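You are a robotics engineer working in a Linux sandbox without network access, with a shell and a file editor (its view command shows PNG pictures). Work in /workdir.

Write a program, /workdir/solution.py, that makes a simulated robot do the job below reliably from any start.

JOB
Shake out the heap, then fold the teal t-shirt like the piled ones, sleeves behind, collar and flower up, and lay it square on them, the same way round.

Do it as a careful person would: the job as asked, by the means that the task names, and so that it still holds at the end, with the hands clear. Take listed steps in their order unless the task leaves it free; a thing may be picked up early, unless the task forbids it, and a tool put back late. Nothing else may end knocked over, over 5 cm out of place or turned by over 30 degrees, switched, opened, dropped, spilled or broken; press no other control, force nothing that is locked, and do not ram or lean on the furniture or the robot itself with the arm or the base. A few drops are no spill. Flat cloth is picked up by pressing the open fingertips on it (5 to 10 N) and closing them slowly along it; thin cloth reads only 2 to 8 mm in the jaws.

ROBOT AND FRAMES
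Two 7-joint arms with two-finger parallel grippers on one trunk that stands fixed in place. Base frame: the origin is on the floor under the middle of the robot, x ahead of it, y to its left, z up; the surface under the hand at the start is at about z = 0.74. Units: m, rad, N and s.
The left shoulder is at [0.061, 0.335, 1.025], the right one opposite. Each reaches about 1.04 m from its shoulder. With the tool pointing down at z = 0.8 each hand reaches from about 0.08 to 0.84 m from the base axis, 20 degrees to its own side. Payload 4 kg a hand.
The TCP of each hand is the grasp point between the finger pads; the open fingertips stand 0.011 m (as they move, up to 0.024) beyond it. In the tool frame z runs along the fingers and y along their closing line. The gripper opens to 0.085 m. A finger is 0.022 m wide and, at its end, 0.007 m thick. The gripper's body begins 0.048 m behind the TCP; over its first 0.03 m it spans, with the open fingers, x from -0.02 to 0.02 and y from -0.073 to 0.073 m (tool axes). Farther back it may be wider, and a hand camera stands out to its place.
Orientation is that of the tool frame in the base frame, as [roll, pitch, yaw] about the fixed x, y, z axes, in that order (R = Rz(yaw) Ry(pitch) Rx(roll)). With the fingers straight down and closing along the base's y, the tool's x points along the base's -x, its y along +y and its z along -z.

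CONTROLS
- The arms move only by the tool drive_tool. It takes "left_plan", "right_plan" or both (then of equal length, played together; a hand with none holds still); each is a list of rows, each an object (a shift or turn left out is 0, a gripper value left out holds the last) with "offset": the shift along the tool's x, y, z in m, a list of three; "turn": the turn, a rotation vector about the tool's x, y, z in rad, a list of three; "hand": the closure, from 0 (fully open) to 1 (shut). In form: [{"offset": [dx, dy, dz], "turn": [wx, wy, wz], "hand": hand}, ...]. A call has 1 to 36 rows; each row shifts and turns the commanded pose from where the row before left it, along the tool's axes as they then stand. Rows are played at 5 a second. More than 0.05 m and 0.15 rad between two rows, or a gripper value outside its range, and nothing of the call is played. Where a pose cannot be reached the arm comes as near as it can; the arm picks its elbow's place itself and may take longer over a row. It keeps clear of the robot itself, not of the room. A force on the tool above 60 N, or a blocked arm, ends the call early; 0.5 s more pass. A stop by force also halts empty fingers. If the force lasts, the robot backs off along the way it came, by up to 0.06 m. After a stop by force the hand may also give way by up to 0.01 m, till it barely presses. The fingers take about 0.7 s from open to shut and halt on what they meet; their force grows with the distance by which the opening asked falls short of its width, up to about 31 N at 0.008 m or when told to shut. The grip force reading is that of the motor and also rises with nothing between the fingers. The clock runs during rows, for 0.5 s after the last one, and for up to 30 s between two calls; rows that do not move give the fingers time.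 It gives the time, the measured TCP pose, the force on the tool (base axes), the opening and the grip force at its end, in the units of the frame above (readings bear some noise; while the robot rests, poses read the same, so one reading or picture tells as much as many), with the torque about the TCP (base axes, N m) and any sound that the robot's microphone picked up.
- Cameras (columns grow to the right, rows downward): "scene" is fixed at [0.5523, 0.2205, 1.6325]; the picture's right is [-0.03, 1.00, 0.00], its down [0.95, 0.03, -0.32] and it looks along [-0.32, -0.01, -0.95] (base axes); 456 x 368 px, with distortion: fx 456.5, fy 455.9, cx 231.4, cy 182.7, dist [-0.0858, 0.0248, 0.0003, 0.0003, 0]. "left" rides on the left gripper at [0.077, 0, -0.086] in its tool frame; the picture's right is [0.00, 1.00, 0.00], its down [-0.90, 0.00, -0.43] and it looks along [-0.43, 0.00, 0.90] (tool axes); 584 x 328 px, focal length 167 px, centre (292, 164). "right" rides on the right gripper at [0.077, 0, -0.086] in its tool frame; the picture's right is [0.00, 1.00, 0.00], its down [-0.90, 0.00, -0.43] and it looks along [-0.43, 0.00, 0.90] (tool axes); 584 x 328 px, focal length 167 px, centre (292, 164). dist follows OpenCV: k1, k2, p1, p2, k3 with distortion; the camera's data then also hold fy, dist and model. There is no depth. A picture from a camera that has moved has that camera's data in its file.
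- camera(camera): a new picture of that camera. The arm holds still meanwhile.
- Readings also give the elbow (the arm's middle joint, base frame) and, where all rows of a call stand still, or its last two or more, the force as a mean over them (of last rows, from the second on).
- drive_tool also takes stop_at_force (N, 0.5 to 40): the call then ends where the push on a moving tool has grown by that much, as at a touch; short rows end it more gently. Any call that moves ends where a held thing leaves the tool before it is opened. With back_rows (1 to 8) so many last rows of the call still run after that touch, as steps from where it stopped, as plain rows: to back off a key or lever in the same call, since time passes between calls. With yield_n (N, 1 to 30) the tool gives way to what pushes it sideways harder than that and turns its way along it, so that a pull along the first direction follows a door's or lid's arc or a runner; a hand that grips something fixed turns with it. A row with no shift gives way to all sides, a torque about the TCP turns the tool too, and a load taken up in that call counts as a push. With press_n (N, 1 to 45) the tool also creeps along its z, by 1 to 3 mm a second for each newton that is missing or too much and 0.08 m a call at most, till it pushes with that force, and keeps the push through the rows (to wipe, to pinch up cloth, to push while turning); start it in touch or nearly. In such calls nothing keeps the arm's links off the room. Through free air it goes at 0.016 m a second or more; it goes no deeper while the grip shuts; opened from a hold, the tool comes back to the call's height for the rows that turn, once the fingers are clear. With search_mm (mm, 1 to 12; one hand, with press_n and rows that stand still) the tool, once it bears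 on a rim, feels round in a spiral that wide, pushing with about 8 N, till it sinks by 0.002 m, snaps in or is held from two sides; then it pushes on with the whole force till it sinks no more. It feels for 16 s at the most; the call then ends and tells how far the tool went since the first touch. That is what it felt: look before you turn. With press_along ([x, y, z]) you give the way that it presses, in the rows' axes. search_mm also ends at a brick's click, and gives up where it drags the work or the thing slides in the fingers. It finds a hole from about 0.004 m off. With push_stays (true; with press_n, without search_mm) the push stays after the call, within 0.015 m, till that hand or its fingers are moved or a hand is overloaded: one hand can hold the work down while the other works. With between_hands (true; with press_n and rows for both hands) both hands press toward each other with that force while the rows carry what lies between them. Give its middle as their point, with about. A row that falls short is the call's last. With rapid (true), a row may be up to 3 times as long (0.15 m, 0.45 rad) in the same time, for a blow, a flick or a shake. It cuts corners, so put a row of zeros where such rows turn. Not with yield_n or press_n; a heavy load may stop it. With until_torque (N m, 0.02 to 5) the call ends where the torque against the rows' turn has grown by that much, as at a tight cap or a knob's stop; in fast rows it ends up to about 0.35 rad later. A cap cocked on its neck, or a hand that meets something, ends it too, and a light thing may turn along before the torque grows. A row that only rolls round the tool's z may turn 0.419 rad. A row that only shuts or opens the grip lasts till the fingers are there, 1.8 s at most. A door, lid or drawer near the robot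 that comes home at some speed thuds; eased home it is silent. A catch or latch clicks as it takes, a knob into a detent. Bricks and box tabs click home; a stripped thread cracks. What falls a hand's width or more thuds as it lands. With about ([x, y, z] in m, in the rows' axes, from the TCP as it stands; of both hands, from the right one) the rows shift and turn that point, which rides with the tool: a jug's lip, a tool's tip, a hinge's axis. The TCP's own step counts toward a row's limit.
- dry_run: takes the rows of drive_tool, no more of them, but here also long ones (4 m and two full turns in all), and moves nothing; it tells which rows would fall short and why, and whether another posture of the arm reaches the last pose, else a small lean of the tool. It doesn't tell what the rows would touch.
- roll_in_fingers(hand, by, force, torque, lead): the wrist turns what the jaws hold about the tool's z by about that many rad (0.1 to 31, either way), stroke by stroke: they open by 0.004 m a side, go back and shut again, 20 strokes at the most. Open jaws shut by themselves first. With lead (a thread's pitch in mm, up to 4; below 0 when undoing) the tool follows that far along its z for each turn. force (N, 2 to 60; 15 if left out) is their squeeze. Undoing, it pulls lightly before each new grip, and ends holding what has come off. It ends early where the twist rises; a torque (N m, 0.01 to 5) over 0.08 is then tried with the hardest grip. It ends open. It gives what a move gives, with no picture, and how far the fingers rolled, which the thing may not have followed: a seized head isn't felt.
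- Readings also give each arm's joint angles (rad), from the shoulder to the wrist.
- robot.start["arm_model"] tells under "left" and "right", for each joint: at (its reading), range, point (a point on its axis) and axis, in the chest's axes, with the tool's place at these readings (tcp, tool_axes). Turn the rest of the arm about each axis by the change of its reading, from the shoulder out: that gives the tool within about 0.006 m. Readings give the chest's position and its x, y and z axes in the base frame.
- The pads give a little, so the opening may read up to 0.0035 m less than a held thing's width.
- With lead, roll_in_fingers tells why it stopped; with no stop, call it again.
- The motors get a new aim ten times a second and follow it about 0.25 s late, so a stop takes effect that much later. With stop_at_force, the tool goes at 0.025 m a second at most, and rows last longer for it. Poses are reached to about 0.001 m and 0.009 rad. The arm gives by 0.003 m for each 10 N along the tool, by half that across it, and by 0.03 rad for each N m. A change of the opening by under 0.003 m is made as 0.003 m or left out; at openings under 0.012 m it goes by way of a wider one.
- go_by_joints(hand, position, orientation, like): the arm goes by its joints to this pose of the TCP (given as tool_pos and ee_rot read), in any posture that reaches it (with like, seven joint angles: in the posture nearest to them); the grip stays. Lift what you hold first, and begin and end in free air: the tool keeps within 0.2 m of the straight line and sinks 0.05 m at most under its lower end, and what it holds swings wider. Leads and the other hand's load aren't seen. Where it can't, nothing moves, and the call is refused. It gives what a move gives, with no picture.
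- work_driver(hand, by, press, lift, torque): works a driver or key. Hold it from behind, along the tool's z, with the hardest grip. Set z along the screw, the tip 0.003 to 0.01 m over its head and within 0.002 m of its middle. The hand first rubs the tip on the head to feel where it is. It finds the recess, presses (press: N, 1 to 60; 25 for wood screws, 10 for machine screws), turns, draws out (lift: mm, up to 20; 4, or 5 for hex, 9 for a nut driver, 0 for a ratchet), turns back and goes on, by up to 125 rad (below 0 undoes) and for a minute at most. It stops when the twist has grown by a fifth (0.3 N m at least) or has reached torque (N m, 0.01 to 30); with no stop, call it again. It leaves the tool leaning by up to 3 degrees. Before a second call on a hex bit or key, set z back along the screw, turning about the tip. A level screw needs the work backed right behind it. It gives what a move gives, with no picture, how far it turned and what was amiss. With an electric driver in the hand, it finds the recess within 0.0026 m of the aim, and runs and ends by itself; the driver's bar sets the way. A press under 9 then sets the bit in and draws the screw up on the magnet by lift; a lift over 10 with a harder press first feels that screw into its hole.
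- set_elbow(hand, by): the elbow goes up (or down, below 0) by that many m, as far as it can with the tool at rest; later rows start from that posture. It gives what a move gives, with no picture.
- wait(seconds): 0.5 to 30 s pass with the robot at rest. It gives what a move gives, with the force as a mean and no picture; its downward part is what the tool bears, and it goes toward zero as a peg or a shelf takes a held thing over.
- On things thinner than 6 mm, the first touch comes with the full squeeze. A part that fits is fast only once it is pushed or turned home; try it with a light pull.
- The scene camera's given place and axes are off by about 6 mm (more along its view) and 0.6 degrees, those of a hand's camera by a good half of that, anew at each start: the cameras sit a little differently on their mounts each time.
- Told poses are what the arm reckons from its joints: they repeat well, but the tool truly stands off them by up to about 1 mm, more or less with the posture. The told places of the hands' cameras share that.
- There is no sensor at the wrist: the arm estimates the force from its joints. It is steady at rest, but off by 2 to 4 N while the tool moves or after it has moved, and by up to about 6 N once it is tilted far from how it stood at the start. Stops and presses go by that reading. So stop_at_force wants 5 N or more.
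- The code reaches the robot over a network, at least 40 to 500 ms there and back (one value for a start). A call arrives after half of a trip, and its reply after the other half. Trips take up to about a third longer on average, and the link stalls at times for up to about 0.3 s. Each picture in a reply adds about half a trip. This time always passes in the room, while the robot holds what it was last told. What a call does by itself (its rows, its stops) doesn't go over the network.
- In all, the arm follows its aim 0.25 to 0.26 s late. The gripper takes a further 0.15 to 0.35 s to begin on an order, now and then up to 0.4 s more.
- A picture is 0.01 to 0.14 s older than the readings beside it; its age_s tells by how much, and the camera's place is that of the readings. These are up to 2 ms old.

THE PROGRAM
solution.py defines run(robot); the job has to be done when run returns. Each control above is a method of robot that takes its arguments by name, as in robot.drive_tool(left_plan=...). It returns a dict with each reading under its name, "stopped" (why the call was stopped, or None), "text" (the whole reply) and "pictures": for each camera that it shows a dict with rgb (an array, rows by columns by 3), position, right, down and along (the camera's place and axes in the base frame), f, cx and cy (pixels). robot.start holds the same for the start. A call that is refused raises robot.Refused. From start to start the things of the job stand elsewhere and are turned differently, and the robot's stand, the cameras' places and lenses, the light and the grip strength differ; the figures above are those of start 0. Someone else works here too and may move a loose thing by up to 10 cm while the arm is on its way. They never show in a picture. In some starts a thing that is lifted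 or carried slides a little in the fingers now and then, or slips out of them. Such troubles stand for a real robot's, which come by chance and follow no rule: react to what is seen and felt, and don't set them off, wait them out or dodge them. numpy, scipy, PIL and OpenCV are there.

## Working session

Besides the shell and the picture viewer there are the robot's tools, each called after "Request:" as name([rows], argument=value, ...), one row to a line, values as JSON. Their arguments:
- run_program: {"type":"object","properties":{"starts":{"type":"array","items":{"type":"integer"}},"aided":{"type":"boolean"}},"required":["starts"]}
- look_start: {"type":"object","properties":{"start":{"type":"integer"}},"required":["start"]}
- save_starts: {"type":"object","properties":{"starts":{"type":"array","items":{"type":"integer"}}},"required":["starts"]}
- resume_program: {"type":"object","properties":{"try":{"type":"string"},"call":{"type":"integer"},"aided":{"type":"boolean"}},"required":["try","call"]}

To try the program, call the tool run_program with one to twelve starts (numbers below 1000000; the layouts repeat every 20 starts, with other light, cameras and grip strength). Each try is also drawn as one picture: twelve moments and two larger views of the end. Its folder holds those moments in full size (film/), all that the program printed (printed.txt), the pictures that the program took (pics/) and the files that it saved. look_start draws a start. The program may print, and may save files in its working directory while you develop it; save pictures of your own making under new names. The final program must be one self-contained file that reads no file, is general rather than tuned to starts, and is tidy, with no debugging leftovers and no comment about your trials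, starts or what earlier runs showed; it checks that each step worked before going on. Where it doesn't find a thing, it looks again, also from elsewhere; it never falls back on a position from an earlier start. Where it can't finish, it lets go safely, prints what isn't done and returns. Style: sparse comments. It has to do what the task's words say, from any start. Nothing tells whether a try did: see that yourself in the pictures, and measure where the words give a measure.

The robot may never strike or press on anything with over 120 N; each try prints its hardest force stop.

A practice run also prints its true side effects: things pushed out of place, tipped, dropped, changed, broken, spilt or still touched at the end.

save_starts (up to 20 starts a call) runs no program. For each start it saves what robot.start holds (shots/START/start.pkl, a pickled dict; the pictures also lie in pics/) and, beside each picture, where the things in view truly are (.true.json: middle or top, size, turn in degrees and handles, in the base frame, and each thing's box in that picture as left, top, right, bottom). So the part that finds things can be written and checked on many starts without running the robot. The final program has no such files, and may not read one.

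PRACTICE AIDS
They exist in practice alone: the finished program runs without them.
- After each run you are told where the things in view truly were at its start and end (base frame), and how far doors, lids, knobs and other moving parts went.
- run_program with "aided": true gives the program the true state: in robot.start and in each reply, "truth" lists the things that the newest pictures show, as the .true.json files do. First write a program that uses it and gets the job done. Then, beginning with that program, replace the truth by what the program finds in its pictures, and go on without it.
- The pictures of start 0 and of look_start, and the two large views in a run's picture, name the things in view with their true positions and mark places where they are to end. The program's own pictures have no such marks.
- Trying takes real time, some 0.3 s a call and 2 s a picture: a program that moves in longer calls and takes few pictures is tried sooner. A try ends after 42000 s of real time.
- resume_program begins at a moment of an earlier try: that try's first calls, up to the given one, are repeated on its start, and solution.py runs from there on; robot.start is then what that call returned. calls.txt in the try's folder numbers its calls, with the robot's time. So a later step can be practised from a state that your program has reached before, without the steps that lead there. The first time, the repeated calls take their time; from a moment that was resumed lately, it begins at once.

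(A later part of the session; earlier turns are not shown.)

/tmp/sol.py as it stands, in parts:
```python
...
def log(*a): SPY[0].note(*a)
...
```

View /tmp/a.png

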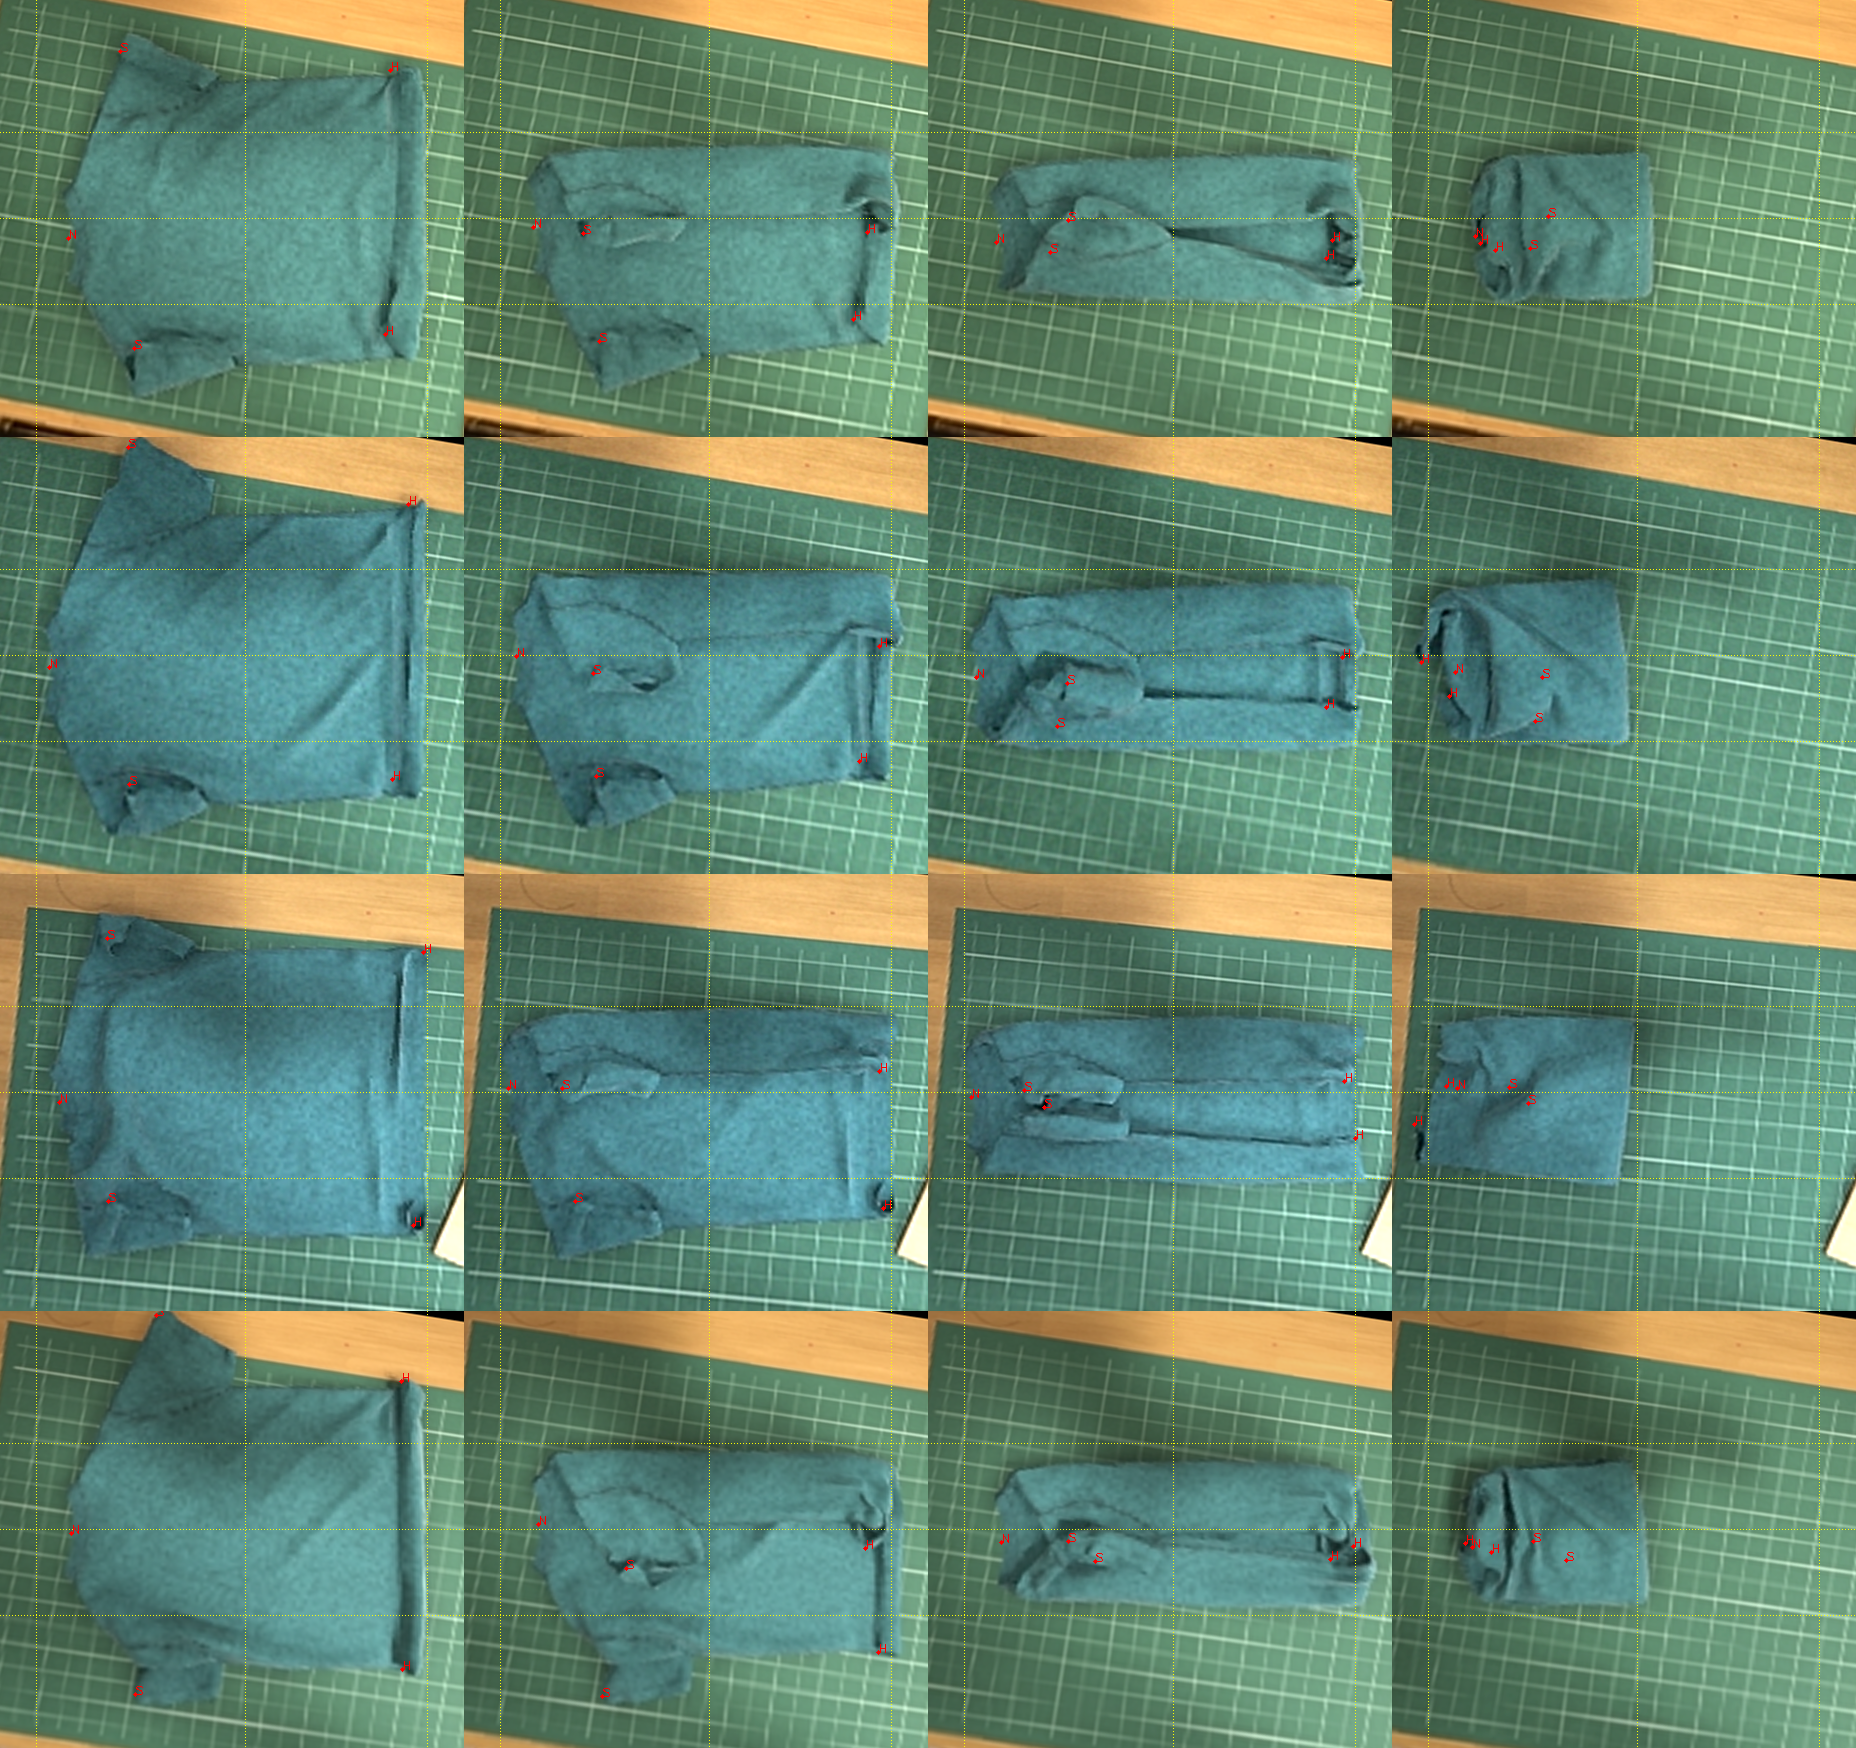

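```bash
cd /workdir; python3 - <<'E'
import re,numpy as np
for d in (0,6,3):
    L=open(f'runs/008_start{d}/log.txt').read().split('\n'); print('==',d); t0=0
    for i,l in enumerate(L):
        m=re.match(r'(\d+) t=(\S+) rt=\d+ \[(\S*)\] (drive_tool|go_by_joints) (.*)',l)
        if not m: continue
        t=float(m[2]); dt=t-t0; t0=t
        if not L[i+1].startswith('      l'): continue
        if d!=0 and not ('lay_by' in m[3] or 'place' in m[3]): continue
        if 'let_go' in m[3] or 'stretch' in m[3]: continue
        g=lambda k,s:np.array(eval(re.search(k+r'=(\[.*?\])',s)[1])) if k+'=' in s else None
        s=L[i+1]; print(m[1],m[3][-24:].ljust(24),f'{dt:.1f}',re.search(r'plan=(\d+)',l)[1] if 'plan' in l else 'J',g(' p',s).round(2).tolist(),g('q',s).tolist(),g(' e',s).tolist())
E
```

```text
== 0
2 get_ready/go_by_joints   8.2 J [0.46, 0.29, 1.16] [0.2, 0.1, 0.1, 1.3, -0.0, 1.6, -0.1] [0.12, 0.32, 1.44]
3 get_ready                1.2 2 [0.46, 0.29, 1.16] [0.2, 0.1, 0.1, 1.3, -0.0, 1.6, -0.1] [0.12, 0.32, 1.44]
12 survey                   2.8 3 [0.46, 0.29, 1.16] [0.2, 0.1, 0.1, 1.3, -0.0, 1.6, -0.1] [0.12, 0.32, 1.44]
14 shake_out/pinch          2.5 5 [0.44, 0.24, 0.87] [0.6, 0.4, 0.5, 2.0, -0.3, 0.8, -1.0] [0.21, 0.23, 1.4]
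16 shake_out/pinch          8.6 8 [0.44, 0.23, 0.76] [0.5, 0.7, 0.4, 2.0, -0.5, 0.5, -0.8] [0.29, 0.21, 1.35]
17 shake_out                4.9 14 [0.43, 0.13, 1.26] [0.9, 0.2, 0.5, 1.0, -0.1, 1.8, -1.4] [0.11, 0.28, 1.44]
18 shake_out                4.2 13 [0.68, 0.51, 0.86] [-0.1, 1.0, 0.5, 0.9, -0.5, 1.3, -0.5] [0.41, 0.36, 1.25]
23 shake_out/spread         3.3 8 [0.6, 0.42, 1.18] [0.1, 0.6, 0.7, 0.7, -0.4, 1.8, -1.2] [0.29, 0.31, 1.38]
25 shake_out/spread         4.5 18 [0.3, 0.46, 0.78] [-0.2, 0.5, 0.4, 2.4, -0.7, 0.3, -0.4] [0.27, 0.38, 1.39]
27 survey                   3.2 8 [0.46, 0.29, 1.16] [0.5, 0.1, 0.5, 1.3, -0.1, 1.6, -0.0] [0.12, 0.3, 1.44]
29 next_corners/pinch       4.1 10 [0.29, 0.49, 0.88] [0.1, 0.3, 0.9, 2.3, -0.3, 0.7, -1.2] [0.17, 0.32, 1.43]
32 next_corners/pinch       7.1 8 [0.29, 0.49, 0.77] [-0.3, 0.6, 0.4, 2.4, -0.8, 0.3, -0.7] [0.28, 0.4, 1.38]
33 next_corners/spread      4.2 9 [0.6, 0.44, 1.18] [0.1, 0.6, 0.8, 0.8, -0.4, 1.8, -1.1] [0.29, 0.31, 1.38]
36 next_corners/spread      4.7 18 [0.3, 0.48, 0.78] [-0.2, 0.5, 0.4, 2.4, -0.8, 0.3, -0.2] [0.27, 0.39, 1.38]
39 survey                   3.5 9 [0.46, 0.29, 1.16] [0.6, 0.2, 0.6, 1.3, -0.1, 1.6, -0.0] [0.12, 0.3, 1.44]
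40 survey/go_by_joints      2.5 J [0.46, 0.29, 1.16] [0.2, 0.1, 0.1, 1.3, -0.0, 1.6, -0.1] [0.12, 0.33, 1.44]
43 lay_by_hem/pinch         3.5 7 [0.55, 0.41, 0.87] [0.1, 0.6, 0.4, 1.6, -0.3, 1.0, -1.3] [0.31, 0.32, 1.36]
46 lay_by_hem/pinch         9.4 8 [0.55, 0.41, 0.77] [0.0, 0.8, 0.3, 1.7, -0.4, 0.7, -1.2] [0.37, 0.33, 1.31]
49 lay_by_hem               4.4 7 [0.53, 0.37, 1.21] [0.2, 0.3, 0.4, 0.9, -0.2, 1.8, -1.4] [0.2, 0.31, 1.42]
53 lay_by_hem               3.3 11 [0.62, 0.52, 1.17] [-0.3, 0.5, 0.1, 0.7, -0.0, 1.6, 0.3] [0.27, 0.4, 1.38]
56 lay_by_hem               4.4 13 [0.67, 0.12, 0.77] [0.4, 1.1, 0.1, 1.0, -0.0, 1.1, -0.4] [0.4, 0.21, 1.23]
60 survey                   2.6 8 [0.46, 0.29, 1.16] [0.1, 0.1, 0.0, 1.3, 0.0, 1.6, -0.1] [0.12, 0.33, 1.44]
62 lay_by_hem/pinch         3.2 6 [0.39, 0.1, 0.89] [0.5, 0.4, -0.1, 1.9, 0.1, 0.8, -0.8] [0.21, 0.25, 1.41]
65 lay_by_hem/pinch         3.5 8 [0.39, 0.09, 0.84] [0.2, 0.6, -0.6, 1.9, 0.5, 0.7, -1.2] [0.29, 0.28, 1.37]
66 lay_by_hem/pinch         1.3 4 [0.39, 0.09, 0.82] [0.3, 0.6, -0.5, 1.9, 0.5, 0.7, -1.2] [0.3, 0.27, 1.37]
67 lay_by_hem/pinch         3.2 6 [0.39, 0.09, 0.8] [0.3, 0.7, -0.5, 1.9, 0.5, 0.7, -1.2] [0.31, 0.26, 1.36]
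68 lay_by_hem/pinch         2.0 2 [0.4, 0.08, 0.78] [0.3, 0.7, -0.5, 1.9, 0.5, 0.6, -1.2] [0.32, 0.25, 1.35]
69 lay_by_hem/pinch         1.5 3 [0.4, 0.08, 0.77] [0.4, 0.7, -0.4, 1.9, 0.5, 0.6, -1.2] [0.33, 0.24, 1.34]
70 lay_by_hem/pinch         4.0 6 [0.4, 0.08, 0.77] [0.4, 0.7, -0.4, 1.9, 0.5, 0.6, -1.2] [0.33, 0.24, 1.34]
73 lay_by_hem/spread        5.8 11 [0.6, 0.38, 1.17] [-0.5, 0.7, -1.2, 0.7, 0.8, 1.9, 1.3] [0.3, 0.46, 1.34]
76 lay_by_hem/spread        3.2 18 [0.59, 0.35, 0.97] [-0.6, 0.8, -1.2, 1.4, 0.8, 1.3, 1.0] [0.3, 0.52, 1.32]
79 survey                   2.8 9 [0.46, 0.29, 1.17] [-0.6, 0.3, -1.0, 1.3, 0.3, 1.6, -0.3] [0.14, 0.4, 1.43]
80 survey/go_by_joints      3.8 J [0.46, 0.29, 1.16] [0.1, 0.1, 0.0, 1.3, 0.0, 1.6, -0.1] [0.12, 0.33, 1.44]
82 shake_out/pinch          2.5 6 [0.72, 0.37, 0.87] [0.0, 1.0, 0.3, 0.8, -0.2, 1.4, -0.8] [0.42, 0.33, 1.25]
84 shake_out/pinch          5.9 8 [0.73, 0.38, 0.77] [0.0, 1.1, 0.2, 0.9, -0.2, 1.2, -0.8] [0.44, 0.33, 1.2]
85 shake_out                4.6 16 [0.43, 0.13, 1.26] [0.6, 0.2, 0.1, 1.0, -0.0, 1.8, -1.5] [0.12, 0.3, 1.44]
86 shake_out                4.2 13 [0.68, 0.51, 0.86] [-0.2, 1.0, 0.3, 0.9, -0.2, 1.3, -0.6] [0.4, 0.4, 1.26]
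91 shake_out/spread         3.2 7 [0.6, 0.44, 1.18] [-0.0, 0.5, 0.4, 0.8, -0.2, 1.8, -1.3] [0.27, 0.34, 1.39]
93 shake_out/spread         4.6 18 [0.3, 0.49, 0.77] [-0.4, 0.5, 0.2, 2.4, -0.4, 0.3, -0.6] [0.25, 0.43, 1.39]
95 survey                   2.5 8 [0.46, 0.29, 1.16] [0.2, 0.1, 0.1, 1.3, 0.0, 1.6, -0.1] [0.12, 0.32, 1.44]
97 lay_by_hem/pinch         3.7 8 [0.53, 0.31, 0.87] [-0.3, 0.6, -0.6, 1.7, 0.4, 0.9, 1.4] [0.29, 0.41, 1.36]
100 lay_by_hem/pinch         9.2 8 [0.53, 0.31, 0.77] [-0.3, 0.8, -0.5, 1.8, 0.5, 0.7, 1.3] [0.35, 0.41, 1.31]
103 lay_by_hem               3.3 8 [0.53, 0.37, 1.21] [-0.4, 0.4, -0.6, 0.9, 0.3, 1.8, 1.5] [0.2, 0.4, 1.42]
107 lay_by_hem               3.6 11 [0.39, 0.46, 1.17] [-0.3, 0.1, 0.1, 1.4, -0.0, 1.7, 0.4] [0.09, 0.35, 1.44]
110 lay_by_hem               4.3 13 [0.39, 0.11, 0.77] [0.5, 0.7, -0.1, 2.0, 0.1, 0.5, -0.7] [0.28, 0.2, 1.36]
114 survey                   3.8 13 [0.47, 0.29, 1.16] [0.1, 0.2, 0.0, 1.3, 0.0, 1.6, -0.1] [0.12, 0.33, 1.44]
116 lay_by_hem/pinch         4.2 6 [0.41, 0.1, 0.87] [0.3, 0.5, -0.4, 1.9, 0.3, 0.8, -0.8] [0.26, 0.28, 1.39]
119 lay_by_hem/pinch         9.6 8 [0.41, 0.1, 0.77] [0.4, 0.7, -0.3, 1.9, 0.4, 0.5, -0.9] [0.32, 0.24, 1.34]
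122 lay_by_hem/spread        5.5 10 [0.6, 0.38, 1.18] [-0.3, 0.6, -0.7, 0.7, 0.5, 1.8, 1.4] [0.28, 0.42, 1.37]
125 lay_by_hem/spread        5.7 18 [0.3, 0.34, 0.77] [-0.3, 0.5, -0.4, 2.5, 0.8, 0.2, 0.7] [0.26, 0.4, 1.39]
128 survey                   2.8 9 [0.47, 0.29, 1.16] [-0.1, 0.2, -0.2, 1.3, 0.1, 1.6, -0.1] [0.12, 0.34, 1.44]
130 lay_by_hem/pinch         4.0 8 [0.29, 0.33, 0.88] [1.0, 0.2, 0.8, 2.4, 0.1, 0.7, -2.0] [0.12, 0.25, 1.43]
133 lay_by_hem/pinch         6.0 8 [0.29, 0.32, 0.77] [0.7, 0.6, 0.5, 2.5, -0.1, 0.2, -1.8] [0.25, 0.18, 1.37]
136 lay_by_hem               4.3 8 [0.53, 0.36, 1.21] [0.2, 0.3, 0.5, 0.9, -0.2, 1.8, -1.4] [0.2, 0.31, 1.42]
140 lay_by_hem               3.3 11 [0.61, 0.52, 1.17] [-0.3, 0.6, 0.1, 0.7, -0.1, 1.7, 0.3] [0.27, 0.4, 1.38]
143 lay_by_hem               4.2 13 [0.65, 0.12, 0.77] [0.4, 1.0, 0.1, 1.1, -0.1, 1.0, -0.4] [0.4, 0.2, 1.24]
147 survey                   3.1 8 [0.47, 0.29, 1.16] [0.2, 0.2, 0.1, 1.3, 0.0, 1.6, -0.1] [0.13, 0.32, 1.44]
149 fold/fold_side/pinch     4.0 8 [0.65, 0.43, 0.88] [0.0, 0.9, 0.4, 1.1, -0.3, 1.2, -1.3] [0.38, 0.33, 1.3]
152 fold/fold_side/pinch     9.4 8 [0.66, 0.43, 0.77] [0.0, 1.0, 0.4, 1.2, -0.4, 1.0, -1.3] [0.42, 0.33, 1.25]
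155 fold/fold_side/fold_over 3.3 8 [0.5, 0.41, 0.78] [-0.1, 0.6, 0.1, 2.1, -0.6, 0.2, -0.9] [0.3, 0.37, 1.37]
159 fold/survey              2.6 9 [0.46, 0.29, 1.16] [0.3, 0.1, 0.2, 1.3, -0.0, 1.6, -0.1] [0.12, 0.32, 1.44]
161 fold/fold_side/pinch     3.4 7 [0.35, 0.4, 0.87] [0.1, 0.3, 0.4, 2.2, -0.2, 0.7, -1.2] [0.17, 0.32, 1.43]
164 fold/fold_side/pinch     9.2 8 [0.36, 0.4, 0.77] [-0.1, 0.6, 0.2, 2.3, -0.4, 0.3, -1.0] [0.28, 0.36, 1.38]
167 fold/fold_side/fold_over 4.1 8 [0.49, 0.41, 0.78] [0.0, 1.1, 0.4, 1.2, -0.2, 1.5, -1.3] [0.43, 0.33, 1.23]
171 fold/survey              2.7 9 [0.46, 0.29, 1.16] [0.1, 0.2, -0.0, 1.3, 0.0, 1.6, -0.1] [0.12, 0.33, 1.44]
173 fold/pinch               2.8 7 [0.59, 0.09, 0.87] [0.4, 0.9, -0.0, 0.9, -0.1, 1.4, -0.5] [0.38, 0.22, 1.27]
176 fold/pinch               9.1 8 [0.59, 0.09, 0.77] [0.4, 1.1, -0.0, 1.0, -0.1, 1.2, -0.5] [0.41, 0.2, 1.23]
179 fold/fold_over           5.8 16 [0.55, 0.45, 0.78] [-0.2, 0.9, 0.0, 1.4, 0.0, 1.1, 0.1] [0.38, 0.41, 1.28]
183 fold/survey              3.5 9 [0.46, 0.29, 1.16] [0.0, 0.2, -0.1, 1.3, 0.0, 1.6, -0.1] [0.12, 0.33, 1.44]
185 place/pinch              3.5 6 [0.57, 0.29, 0.88] [0.0, 0.8, -0.0, 1.2, -0.0, 1.3, -0.2] [0.36, 0.32, 1.32]
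188 place/pinch              9.3 8 [0.57, 0.29, 0.77] [0.0, 0.9, -0.0, 1.3, -0.0, 1.1, -0.2] [0.4, 0.32, 1.27]
== 6
41 lay_by_hem/pinch         2.5 8 [0.52, 0.43, 0.87] [0.3, 0.7, 0.7, 1.7, -0.5, 1.0, -1.1] [0.31, 0.27, 1.36]
44 lay_by_hem/pinch         10.4 10 [0.53, 0.42, 0.77] [0.2, 0.8, 0.6, 1.7, -0.6, 0.8, -1.0] [0.37, 0.28, 1.3]
47 lay_by_hem               2.3 7 [0.53, 0.37, 1.21] [0.4, 0.4, 0.8, 1.0, -0.3, 1.8, -1.3] [0.21, 0.28, 1.41]
51 lay_by_hem               3.9 11 [0.63, 0.52, 1.17] [-0.2, 0.6, 0.3, 0.7, -0.2, 1.6, 0.3] [0.28, 0.38, 1.38]
54 lay_by_hem               4.2 13 [0.67, 0.12, 0.77] [0.4, 1.1, 0.3, 1.0, -0.2, 1.1, -0.3] [0.4, 0.18, 1.23]
60 lay_by_hem/pinch         2.8 6 [0.39, 0.08, 0.87] [0.7, 0.5, 0.1, 1.9, -0.0, 0.8, -0.7] [0.21, 0.21, 1.4]
63 lay_by_hem/pinch         6.3 10 [0.4, 0.08, 0.77] [0.7, 0.7, 0.1, 2.0, -0.1, 0.5, -0.7] [0.27, 0.17, 1.35]
66 lay_by_hem/spread        4.7 11 [0.6, 0.38, 1.18] [-0.3, 0.6, -0.5, 0.7, 0.3, 1.8, 1.5] [0.27, 0.4, 1.38]
69 lay_by_hem/spread        4.3 18 [0.3, 0.34, 0.77] [-0.2, 0.5, -0.2, 2.5, 0.6, 0.2, 1.0] [0.26, 0.37, 1.39]
74 lay_by_hem/pinch         3.6 7 [0.28, 0.33, 0.88] [1.3, 0.3, 1.0, 2.4, 0.2, 0.7, -2.0] [0.11, 0.2, 1.42]
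77 lay_by_hem/pinch         9.8 10 [0.29, 0.33, 0.77] [0.9, 0.7, 0.6, 2.5, -0.1, 0.2, -1.9] [0.23, 0.11, 1.35]
80 lay_by_hem               3.6 8 [0.53, 0.37, 1.21] [0.2, 0.4, 0.6, 0.9, -0.2, 1.8, -1.3] [0.21, 0.3, 1.42]
84 lay_by_hem               2.9 11 [0.63, 0.52, 1.17] [-0.3, 0.6, 0.2, 0.7, -0.1, 1.6, 0.3] [0.27, 0.39, 1.38]
87 lay_by_hem               3.4 13 [0.67, 0.12, 0.77] [0.4, 1.1, 0.1, 1.0, -0.1, 1.1, -0.4] [0.4, 0.2, 1.23]
130 place/pinch              2.2 7 [0.57, 0.28, 0.87] [-0.0, 0.8, -0.2, 1.3, 0.1, 1.3, -0.2] [0.36, 0.34, 1.32]
133 place/pinch              9.0 10 [0.56, 0.28, 0.77] [0.0, 0.9, -0.1, 1.4, 0.1, 1.1, -0.2] [0.4, 0.33, 1.28]
136 place                    6.2 23 [0.63, -0.12, 1.05] [0.6, 0.9, 0.0, 0.5, -0.3, 1.4, -1.8] [0.34, 0.16, 1.29]
139 place                    3.1 12 [0.4, -0.05, 0.82] [0.7, 0.7, -0.0, 1.7, -0.3, 0.7, -1.7] [0.27, 0.17, 1.35]
143 place                    2.8 8 [0.47, 0.29, 1.16] [-0.7, 0.4, -1.2, 1.3, 0.4, 1.6, -0.4] [0.16, 0.43, 1.42]
== 3
55 lay_by_hem/pinch         3.0 7 [0.52, 0.33, 0.87] [0.3, 0.6, 0.4, 1.7, -0.3, 0.9, -1.4] [0.28, 0.28, 1.38]
58 lay_by_hem/pinch         9.5 8 [0.52, 0.33, 0.77] [0.2, 0.8, 0.3, 1.8, -0.4, 0.6, -1.3] [0.35, 0.28, 1.33]
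61 lay_by_hem               3.7 7 [0.53, 0.37, 1.21] [0.2, 0.3, 0.5, 0.9, -0.2, 1.8, -1.4] [0.2, 0.31, 1.42]
65 lay_by_hem               4.0 11 [0.62, 0.5, 1.17] [-0.2, 0.6, 0.2, 0.7, -0.1, 1.6, 0.3] [0.27, 0.38, 1.38]
68 lay_by_hem               4.9 14 [0.67, 0.05, 0.77] [0.5, 1.1, 0.2, 0.9, -0.2, 1.2, -0.4] [0.4, 0.16, 1.2]
74 lay_by_hem/pinch         6.8 7 [0.39, 0.04, 0.9] [0.2, 0.6, -0.8, 1.7, 0.5, 1.0, -1.3] [0.29, 0.29, 1.37]
77 lay_by_hem/pinch         2.8 9 [0.39, 0.04, 0.9] [0.2, 0.6, -0.8, 1.7, 0.5, 1.0, -1.3] [0.29, 0.29, 1.37]
78 lay_by_hem/pinch         1.3 6 [0.4, 0.03, 0.86] [0.3, 0.7, -0.7, 1.7, 0.6, 0.9, -1.4] [0.31, 0.27, 1.36]
79 lay_by_hem/pinch         3.0 6 [0.4, 0.03, 0.85] [0.3, 0.7, -0.7, 1.8, 0.6, 0.9, -1.4] [0.32, 0.26, 1.35]
80 lay_by_hem/pinch         2.4 2 [0.4, 0.02, 0.83] [0.3, 0.7, -0.7, 1.8, 0.6, 0.9, -1.4] [0.33, 0.25, 1.34]
81 lay_by_hem/pinch         1.8 4 [0.4, 0.01, 0.77] [0.4, 0.9, -0.6, 1.7, 0.7, 0.7, -1.5] [0.36, 0.22, 1.3]
82 lay_by_hem/pinch         3.5 6 [0.4, 0.01, 0.77] [0.4, 0.9, -0.6, 1.8, 0.7, 0.7, -1.5] [0.36, 0.22, 1.3]
85 lay_by_hem/spread        3.3 11 [0.41, 0.01, 0.88] [0.4, 0.6, -0.5, 1.6, 0.3, 1.0, -1.2] [0.28, 0.23, 1.37]
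88 lay_by_hem/spread        6.7 24 [0.3, 0.27, 0.78] [-0.1, 0.5, -0.4, 2.5, 1.0, 0.3, 0.3] [0.27, 0.35, 1.39]
94 lay_by_hem/pinch         4.0 7 [0.3, 0.26, 0.87] [1.1, 0.2, 0.8, 2.4, -0.2, 0.6, -1.6] [0.11, 0.25, 1.44]
97 lay_by_hem/pinch         9.6 8 [0.31, 0.26, 0.77] [0.6, 0.5, 0.3, 2.5, -0.7, 0.2, -1.2] [0.24, 0.21, 1.38]
100 lay_by_hem               4.0 8 [0.53, 0.37, 1.21] [0.3, 0.4, 0.8, 0.9, -0.3, 1.8, -1.3] [0.22, 0.28, 1.41]
104 lay_by_hem               3.3 11 [0.62, 0.5, 1.17] [-0.2, 0.5, 0.3, 0.8, -0.2, 1.6, 0.3] [0.27, 0.38, 1.38]
107 lay_by_hem               4.7 14 [0.67, 0.06, 0.77] [0.5, 1.1, 0.2, 0.9, -0.2, 1.2, -0.4] [0.4, 0.15, 1.2]
149 place/pinch              3.5 6 [0.56, 0.25, 0.87] [0.1, 0.8, -0.1, 1.3, -0.0, 1.3, -0.4] [0.35, 0.31, 1.33]
152 place/pinch              10.2 8 [0.56, 0.25, 0.77] [0.1, 0.9, -0.1, 1.4, -0.0, 1.0, -0.4] [0.39, 0.31, 1.29]
155 place                    7.5 24 [0.57, -0.18, 1.06] [0.7, 0.8, 0.1, 0.6, -0.2, 1.4, -2.2] [0.29, 0.13, 1.31]
158 place                    4.5 12 [0.33, -0.18, 0.83] [1.1, 0.7, 0.1, 1.6, -0.2, 0.7, -2.4] [0.2, 0.09, 1.34]
162 place                    3.5 9 [0.46, 0.29, 1.16] [-0.8, 0.4, -1.4, 1.3, 0.4, 1.6, -0.5] [0.16, 0.45, 1.41]
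```

```bash
cd /workdir; awk '/^(74|77|78|81|82|85) t=/{p=3} p>0{print; p--}' runs/008_start3/log.txt | cut -c1-520; echo; awk '/^(62|65|107|110|113|116|119) t=/{p=3} p>0{print; p--}' runs/008_start0/log.txt | cut -c1-420; for d in 1 7 9; do echo == $d; grep -A12 "hem face up" runs/008_start$d/log.txt | head -14 | grep -v camera| cut -c1-300; done; grep -h "||" runs/008_start*/log.txt | sed 's/.*||//' | sed 's/[0-9.]\+/N/g' | sort | uniq -c | sort -rn | cut -c1-300
```

```text
74 t=187.7 rt=3737 [lay_by_hem/pinch] drive_tool left_plan=7 right_plan=7 rapid=True || left hand out of reach, approached as far as the arm can: row 7 (row 7: the arm would meet the other arm; short by 0.045 m and 0.017 rad)
      l p=[0.392, 0.037, 0.902] err=[-13, 34, 28],0.02 F=[-0.5, -0.8, -0.2] w=0.0464 g=0.0 q=[0.2, 0.6, -0.8, 1.7, 0.5, 1.0, -1.3] e=[0.29, 0.29, 1.37]
      r p=[0.667, 0.037, 0.875] err=[-2, -4, 0],0.01 F=[-2.5, 0.6, 0.1] w=0.0464 g=0.1 q=[0.7, 1.1, 0.5, 0.6, -0.4, 1.4, -0.3] e=[0.36, -0.1, 1.21]
77 t=190.5 rt=3748 [lay_by_hem/pinch] drive_tool left_plan=9 right_plan=9 || left hand out of reach, approached as far as the arm can: row 1 (row 1: the arm would meet the other arm; short by 0.031 m and 0.0 rad)
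      l p=[0.393, 0.036, 0.901] err=[-12, 29, 136],0.02 F=[0.7, -1.3, -0.3] w=0.0464 g=0.1 q=[0.2, 0.6, -0.8, 1.7, 0.5, 1.0, -1.3] e=[0.29, 0.29, 1.37]
      r p=[0.666, 0.039, 0.85] err=[1, -8, 84],0.02 F=[0.2, 0.7, -0.2] w=0.0464 g=0.1 q=[0.6, 1.1, 0.3, 0.6, -0.3, 1.4, -0.3] e=[0.37, -0.11, 1.21]
78 t=191.8 rt=3753 [lay_by_hem/pinch] drive_tool left_plan=6 right_plan=6 || left hand out of reach, approached as far as the arm can: row 2 (row 2: the arm would meet the other arm; short by 0.021 m and 0.0 rad)
      l p=[0.396, 0.028, 0.864] err=[-9, 20, 97],0.01 F=[-0.3, 2.1, 0.2] w=0.0464 g=0.0 q=[0.3, 0.7, -0.7, 1.7, 0.6, 0.9, -1.4] e=[0.31, 0.27, 1.36]
      r p=[0.665, 0.044, 0.817] err=[0, -4, 50],0.02 F=[-3.0, 1.6, 0.3] w=0.0464 g=0.1 q=[0.6, 1.2, 0.2, 0.6, -0.2, 1.3, -0.4] e=[0.38, -0.11, 1.19]
81 t=199.0 rt=3815 [lay_by_hem/pinch] drive_tool left_plan=4 right_plan=4
      l p=[0.404, 0.008, 0.767] err=[0, 0, 0],0.00 F=[-0.3, -0.1, 1.8] w=0.0 g=24.7 q=[0.4, 0.9, -0.6, 1.7, 0.7, 0.7, -1.5] e=[0.36, 0.22, 1.3]
      r p=[0.665, 0.047, 0.768] err=[0, -1, 1],0.01 F=[-1.9, 2.0, 5.0] w=0.0 g=23.8 q=[0.6, 1.2, 0.1, 0.6, -0.1, 1.3, -0.4] e=[0.39, -0.11, 1.16]
82 t=202.5 rt=3927 [lay_by_hem/pinch] drive_tool left_plan=6 right_plan=6 press_n=7
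      l p=[0.405, 0.008, 0.766] err=[0, 1, 0],0.00 F=[-1.3, 1.3, 7.2] w=0.0027 g=32.7 q=[0.4, 0.9, -0.6, 1.8, 0.7, 0.7, -1.5] e=[0.36, 0.22, 1.3]
      r p=[0.666, 0.048, 0.768] err=[1, 1, 1],0.01 F=[-1.0, 2.6, 7.0] w=0.0041 g=33.1 q=[0.6, 1.2, 0.1, 0.6, -0.1, 1.2, -0.4] e=[0.39, -0.11, 1.16]
85 t=205.8 rt=4061 [lay_by_hem/spread] drive_tool left_plan=11 right_plan=11 rapid=True || left hand out of reach, approached as far as the arm can: row 3 (row 3: the arm would meet the other arm; short by 0.049 m and 0.0 rad)
      l p=[0.412, 0.009, 0.885] err=[-188, -373, -295],1.72 F=[0.1, 1.4, 0.3] w=0.0027 g=33.0 q=[0.4, 0.6, -0.5, 1.6, 0.3, 1.0, -1.2] e=[0.28, 0.23, 1.37]
      r p=[0.656, 0.046, 0.934] err=[55, -92, -246],1.76 F=[-1.7, 2.3, -0.6] w=0.0035 g=32.6 q=[0.6, 0.9, 0.1, 0.7, -0.1, 1.3, -0.4] e=[0.34, -0.14, 1.27]

62 t=145.7 rt=3054 [lay_by_hem/pinch] drive_tool left_plan=6 right_plan=6 rapid=True || left hand out of reach, approached as far as the arm can: row 6 (row 6: the arm would meet the other arm; short by 0.026 m and 0.017 rad)
      l p=[0.388, 0.098, 0.89] err=[-7, 19, 16],0.02 F=[-0.9, 1.5, -1.3] w=0.0464 g=0.1 q=[0.5, 0.4, -0.1, 1.9, 0.1, 0.8, -0.8] e=[0.21, 0.25, 1.41]
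      r p=[0.646, 0.103, 0.875] err=[-1, -5, 0],0.02 F=[1.4, -1.1, 0.2] w=0.0461 g=0.0 q=[0.8, 1.1, 0.6, 0.6, -0.5, 1.4, -0.4] e=[0.33, -0.06, 1.21]
65 t=149.2 rt=3063 [lay_by_hem/pinch] drive_tool left_plan=8 right_plan=8 || left hand out of reach, approached as far as the arm can: row 2 (row 2: the arm would meet the other arm; short by 0.02 m and 0.0 rad)
      l p=[0.393, 0.088, 0.835] err=[-4, 10, 69],0.01 F=[-0.4, 2.6, -1.4] w=0.0464 g=0.1 q=[0.2, 0.6, -0.6, 1.9, 0.5, 0.7, -1.2] e=[0.29, 0.28, 1.37]
      r p=[0.652, 0.101, 0.81] err=[-4, -6, 44],0.02 F=[0.8, -0.3, 0.0] w=0.0461 g=0.0 q=[0.8, 1.2, 0.5, 0.6, -0.5, 1.3, -0.4] e=[0.34, -0.05, 1.17]
107 t=245.8 rt=5180 [lay_by_hem] drive_tool left_plan=11 right_plan=11 rapid=True || stops so far: 1
      l p=[0.387, 0.46, 1.17] err=[0, 0, 1],0.02 F=[6.5, 1.7, -1.5] w=0.0032 g=31.0 q=[-0.3, 0.1, 0.1, 1.4, -0.0, 1.7, 0.4] e=[0.09, 0.35, 1.44]
      r p=[0.674, 0.46, 1.166] err=[0, 0, -4],0.01 F=[-2.8, -0.6, -0.2] w=0.0027 g=7.0 q=[0.8, 1.2, -0.5, 0.4, 1.0, 0.2, 1.7] e=[0.33, -0.05, 1.2]
110 t=250.1 rt=5268 [lay_by_hem] drive_tool left_plan=13 right_plan=13 rapid=True || stops so far: 1
      l p=[0.39, 0.109, 0.768] err=[3, 3, -2],0.01 F=[2.1, 2.8, 2.6] w=0.0032 g=30.8 q=[0.5, 0.7, -0.1, 2.0, 0.1, 0.5, -0.7] e=[0.28, 0.2, 1.36]
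      r p=[0.674, 0.1, 0.771] err=[1, -5, 1],0.01 F=[-1.2, 0.2, 1.8] w=0.0027 g=7.2 q=[0.5, 1.3, -0.7, 0.6, 0.8, 1.2, 2.3] e=[0.43, -0.16, 1.13]
113 t=253.0 rt=5327 [lay_by_hem/let_go] drive_tool left_plan=3 right_plan=3 || stops so far: 1
      l p=[0.389, 0.109, 0.828] err=[2, 4, -2],0.01 F=[1.3, 1.0, -1.0] w=0.036 g=0.1 q=[0.5, 0.5, -0.1, 2.0, 0.1, 0.6, -0.7] e=[0.25, 0.23, 1.39]
      r p=[0.666, 0.095, 0.829] err=[0, -5, -1],0.01 F=[-0.2, -0.5, 1.0] w=0.036 g=0.2 q=[0.4, 1.2, -0.7, 0.6, 0.7, 1.3, 2.3] e=[0.42, -0.17, 1.17]
116 t=261.0 rt=5372 [lay_by_hem/pinch] drive_tool left_plan=6 right_plan=6 rapid=True || stops so far: 1
      l p=[0.406, 0.101, 0.872] err=[4, 3, -2],0.01 F=[-0.9, 2.7, -1.9] w=0.0461 g=0.0 q=[0.3, 0.5, -0.4, 1.9, 0.3, 0.8, -0.8] e=[0.26, 0.28, 1.39]
      r p=[0.651, 0.085, 0.875] err=[0, -3, 0],0.01 F=[-0.7, 0.0, -0.4] w=0.0464 g=0.0 q=[0.8, 1.1, 0.8, 0.6, -0.6, 1.4, -0.5] e=[0.33, -0.05, 1.2]
119 t=270.6 rt=5622 [lay_by_hem/pinch] drive_tool left_plan=8 right_plan=8 || stops so far: 1
      l p=[0.41, 0.102, 0.766] err=[6, 5, 1],0.02 F=[2.1, 5.3, 5.7] w=0.0041 g=30.5 q=[0.4, 0.7, -0.3, 1.9, 0.4, 0.5, -0.9] e=[0.32, 0.24, 1.34]
      r p=[0.657, 0.081, 0.768] err=[1, -3, 2],0.01 F=[-1.2, 1.0, 3.7] w=0.0036 g=9.8 q=[0.8, 1.3, 0.8, 0.6, -0.7, 1.3, -0.5] e=[0.34, -0.04, 1.14]
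== 1
# hem face up left far
77 t=163.7 rt=3602 [lay_by_hem/pinch] drive_tool left_plan=7 right_plan=7 rapid=True || left hand out of reach, approached as far as the arm can: row 7 (row 7: the arm would meet the other arm; short by 0.045 m and 0.017 rad)
      l p=[0.391, 0.03, 0.9] err=[-11, 35, 25],0.02 F=[-1.5, 2.1, 2.1] w=0.0463 g=0.1 q=[0.2, 0.7, -0.9, 1.7, 0.6, 1.1, -1.5] e=[0.32, 0.3, 1.36]
      r p=[0.66, 0.036, 0.875] err=[-1, -5, 1],0.01 F=[2.5, -2.8, 0.4] w=0.0463 g=0.1 q=[0.6, 1.1, 0.4, 0.6, -0.4, 1.4, -0.3] e=[0.36, -0.11, 1.21]
# drift left [-0.0, -0.0] 0.016
# drift right [0.004, 0.008] 0.017
80 t=166.2 rt=3611 [lay_by_hem/pinch] drive_tool left_plan=6 right_plan=6 || left hand out of reach, approached as far as the arm can: row 1 (row 1: the arm would meet the other arm; short by 0.025 m and 0.0 rad)
      l p=[0.391, 0.029, 0.894] err=[-11, 34, 128],0.02 F=[-2.5, 0.8, -0.7] w=0.0461 g=0.1 q=[0.2, 0.7, -0.9, 1.7, 0.6, 1.1, -1.5] e=[0.32, 0.29, 1.35]
      r p=[0.661, 0.038, 0.852] err=[-4, -11, 85],0.03 F=[-0.2, -2.2, 0.7] w=0.0463 g=0.1 q=[0.6, 1.1, 0.3, 0.6, -0.2, 1.4, -0.3] e=[0.37, -0.11, 1.21]
81 t=169.3 rt=3621 [lay_by_hem/pinch] drive_tool left_plan=6 right_plan=6 press_n=7
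      l p=[0.392, 0.028, 0.881] err=[1, 0, -13],0.00 F=[-2.3, 0.8, 1.7] w=0.0 g=20.6 q=[0.2, 0.7, -0.9, 1.7, 0.7, 1.0, -1.5] e=[0.32, 0.29, 1.35]
--
== 7
# hem face up left near
29 t=72.3 rt=1656 [lay_by_hem/pinch] drive_tool left_plan=10 right_plan=10 rapid=True
      l p=[0.5, 0.265, 0.871] err=[1, 6, -3],0.02 F=[-0.3, 0.5, -0.4] w=0.0465 g=0.0 q=[-0.3, 0.6, -0.6, 1.8, 0.4, 0.9, 1.7] e=[0.29, 0.4, 1.37]
      r p=[0.312, 0.019, 0.875] err=[1, -2, 1],0.01 F=[-0.4, -0.4, 0.8] w=0.0465 g=0.2 q=[1.2, 0.5, 0.3, 1.8, -0.2, 0.9, 0.1] e=[0.14, -0.15, 1.39]
# drift left [-0.008, 0.004] 0.018
# drift right [0.002, 0.008] 0.035
32 t=80.8 rt=1934 [lay_by_hem/pinch] drive_tool left_plan=8 right_plan=8
      l p=[0.493, 0.271, 0.766] err=[1, 7, 1],0.02 F=[0.1, 2.7, 9.3] w=0.0048 g=7.9 q=[-0.2, 0.8, -0.5, 1.9, 0.6, 0.6, 1.6] e=[0.35, 0.39, 1.33]
      r p=[0.315, 0.029, 0.769] err=[2, 0, 3],0.01 F=[-0.8, 0.8, 5.3] w=0.0048 g=4.9 q=[1.1, 0.7, 0.2, 1.9, -0.3, 0.6, 0.2] e=[0.19, -0.09, 1.34]
--
== 9
# hem face up left far
61 t=136.6 rt=2815 [lay_by_hem/pinch] drive_tool left_plan=7 right_plan=7 rapid=True || left hand out of reach, approached as far as the arm can: row 7 (row 7: the arm would meet the other arm; short by 0.053 m and 0.017 rad)
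      l p=[0.396, 0.056, 0.907] err=[-16, 38, 33],0.02 F=[0.2, 0.0, -0.5] w=0.0465 g=0.0 q=[0.7, 0.4, -0.0, 1.8, 0.0, 0.9, -0.8] e=[0.21, 0.22, 1.4]
      r p=[0.666, 0.047, 0.874] err=[-1, -2, -1],0.01 F=[0.5, 0.7, 3.2] w=0.046 g=0.1 q=[0.7, 1.1, 0.6, 0.6, -0.5, 1.4, -0.3] e=[0.35, -0.09, 1.2]
# drift left [-0.0, -0.0] 0.017
# drift right [-0.002, -0.0] 0.023
64 t=148.2 rt=2998 [lay_by_hem/pinch] drive_tool left_plan=9 right_plan=9
      l p=[0.413, 0.018, 0.767] err=[0, 0, 2],0.00 F=[0.6, -0.1, 1.2] w=0.006 g=4.2 q=[0.3, 0.9, -0.7, 1.8, 0.7, 0.8, -1.5] e=[0.37, 0.24, 1.3]
      r p=[0.664, 0.047, 0.767] err=[-1, -2, 1],0.01 F=[-1.3, 2.6, 3.9] w=0.0045 g=9.5 q=[0.6, 1.2, 0.2, 0.6, -0.2, 1.3, -0.4] e=[0.39, -0.11, 1.16]
--
    104  stops so far: N
     14  left hand out of reach, approached as far as the arm can: row N (row N: the arm would meet the other arm; short by N m and N rad)
      3  left hand out of reach, approached as far as the arm can: row N (row N: the arm would meet the other arm; short by N m and N rad) | stops so far: N
      2  the left upper arm leant on something, up to N N | stops so far: N
      2  the left forearm leant on something, up to N N | stops so far: N
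```

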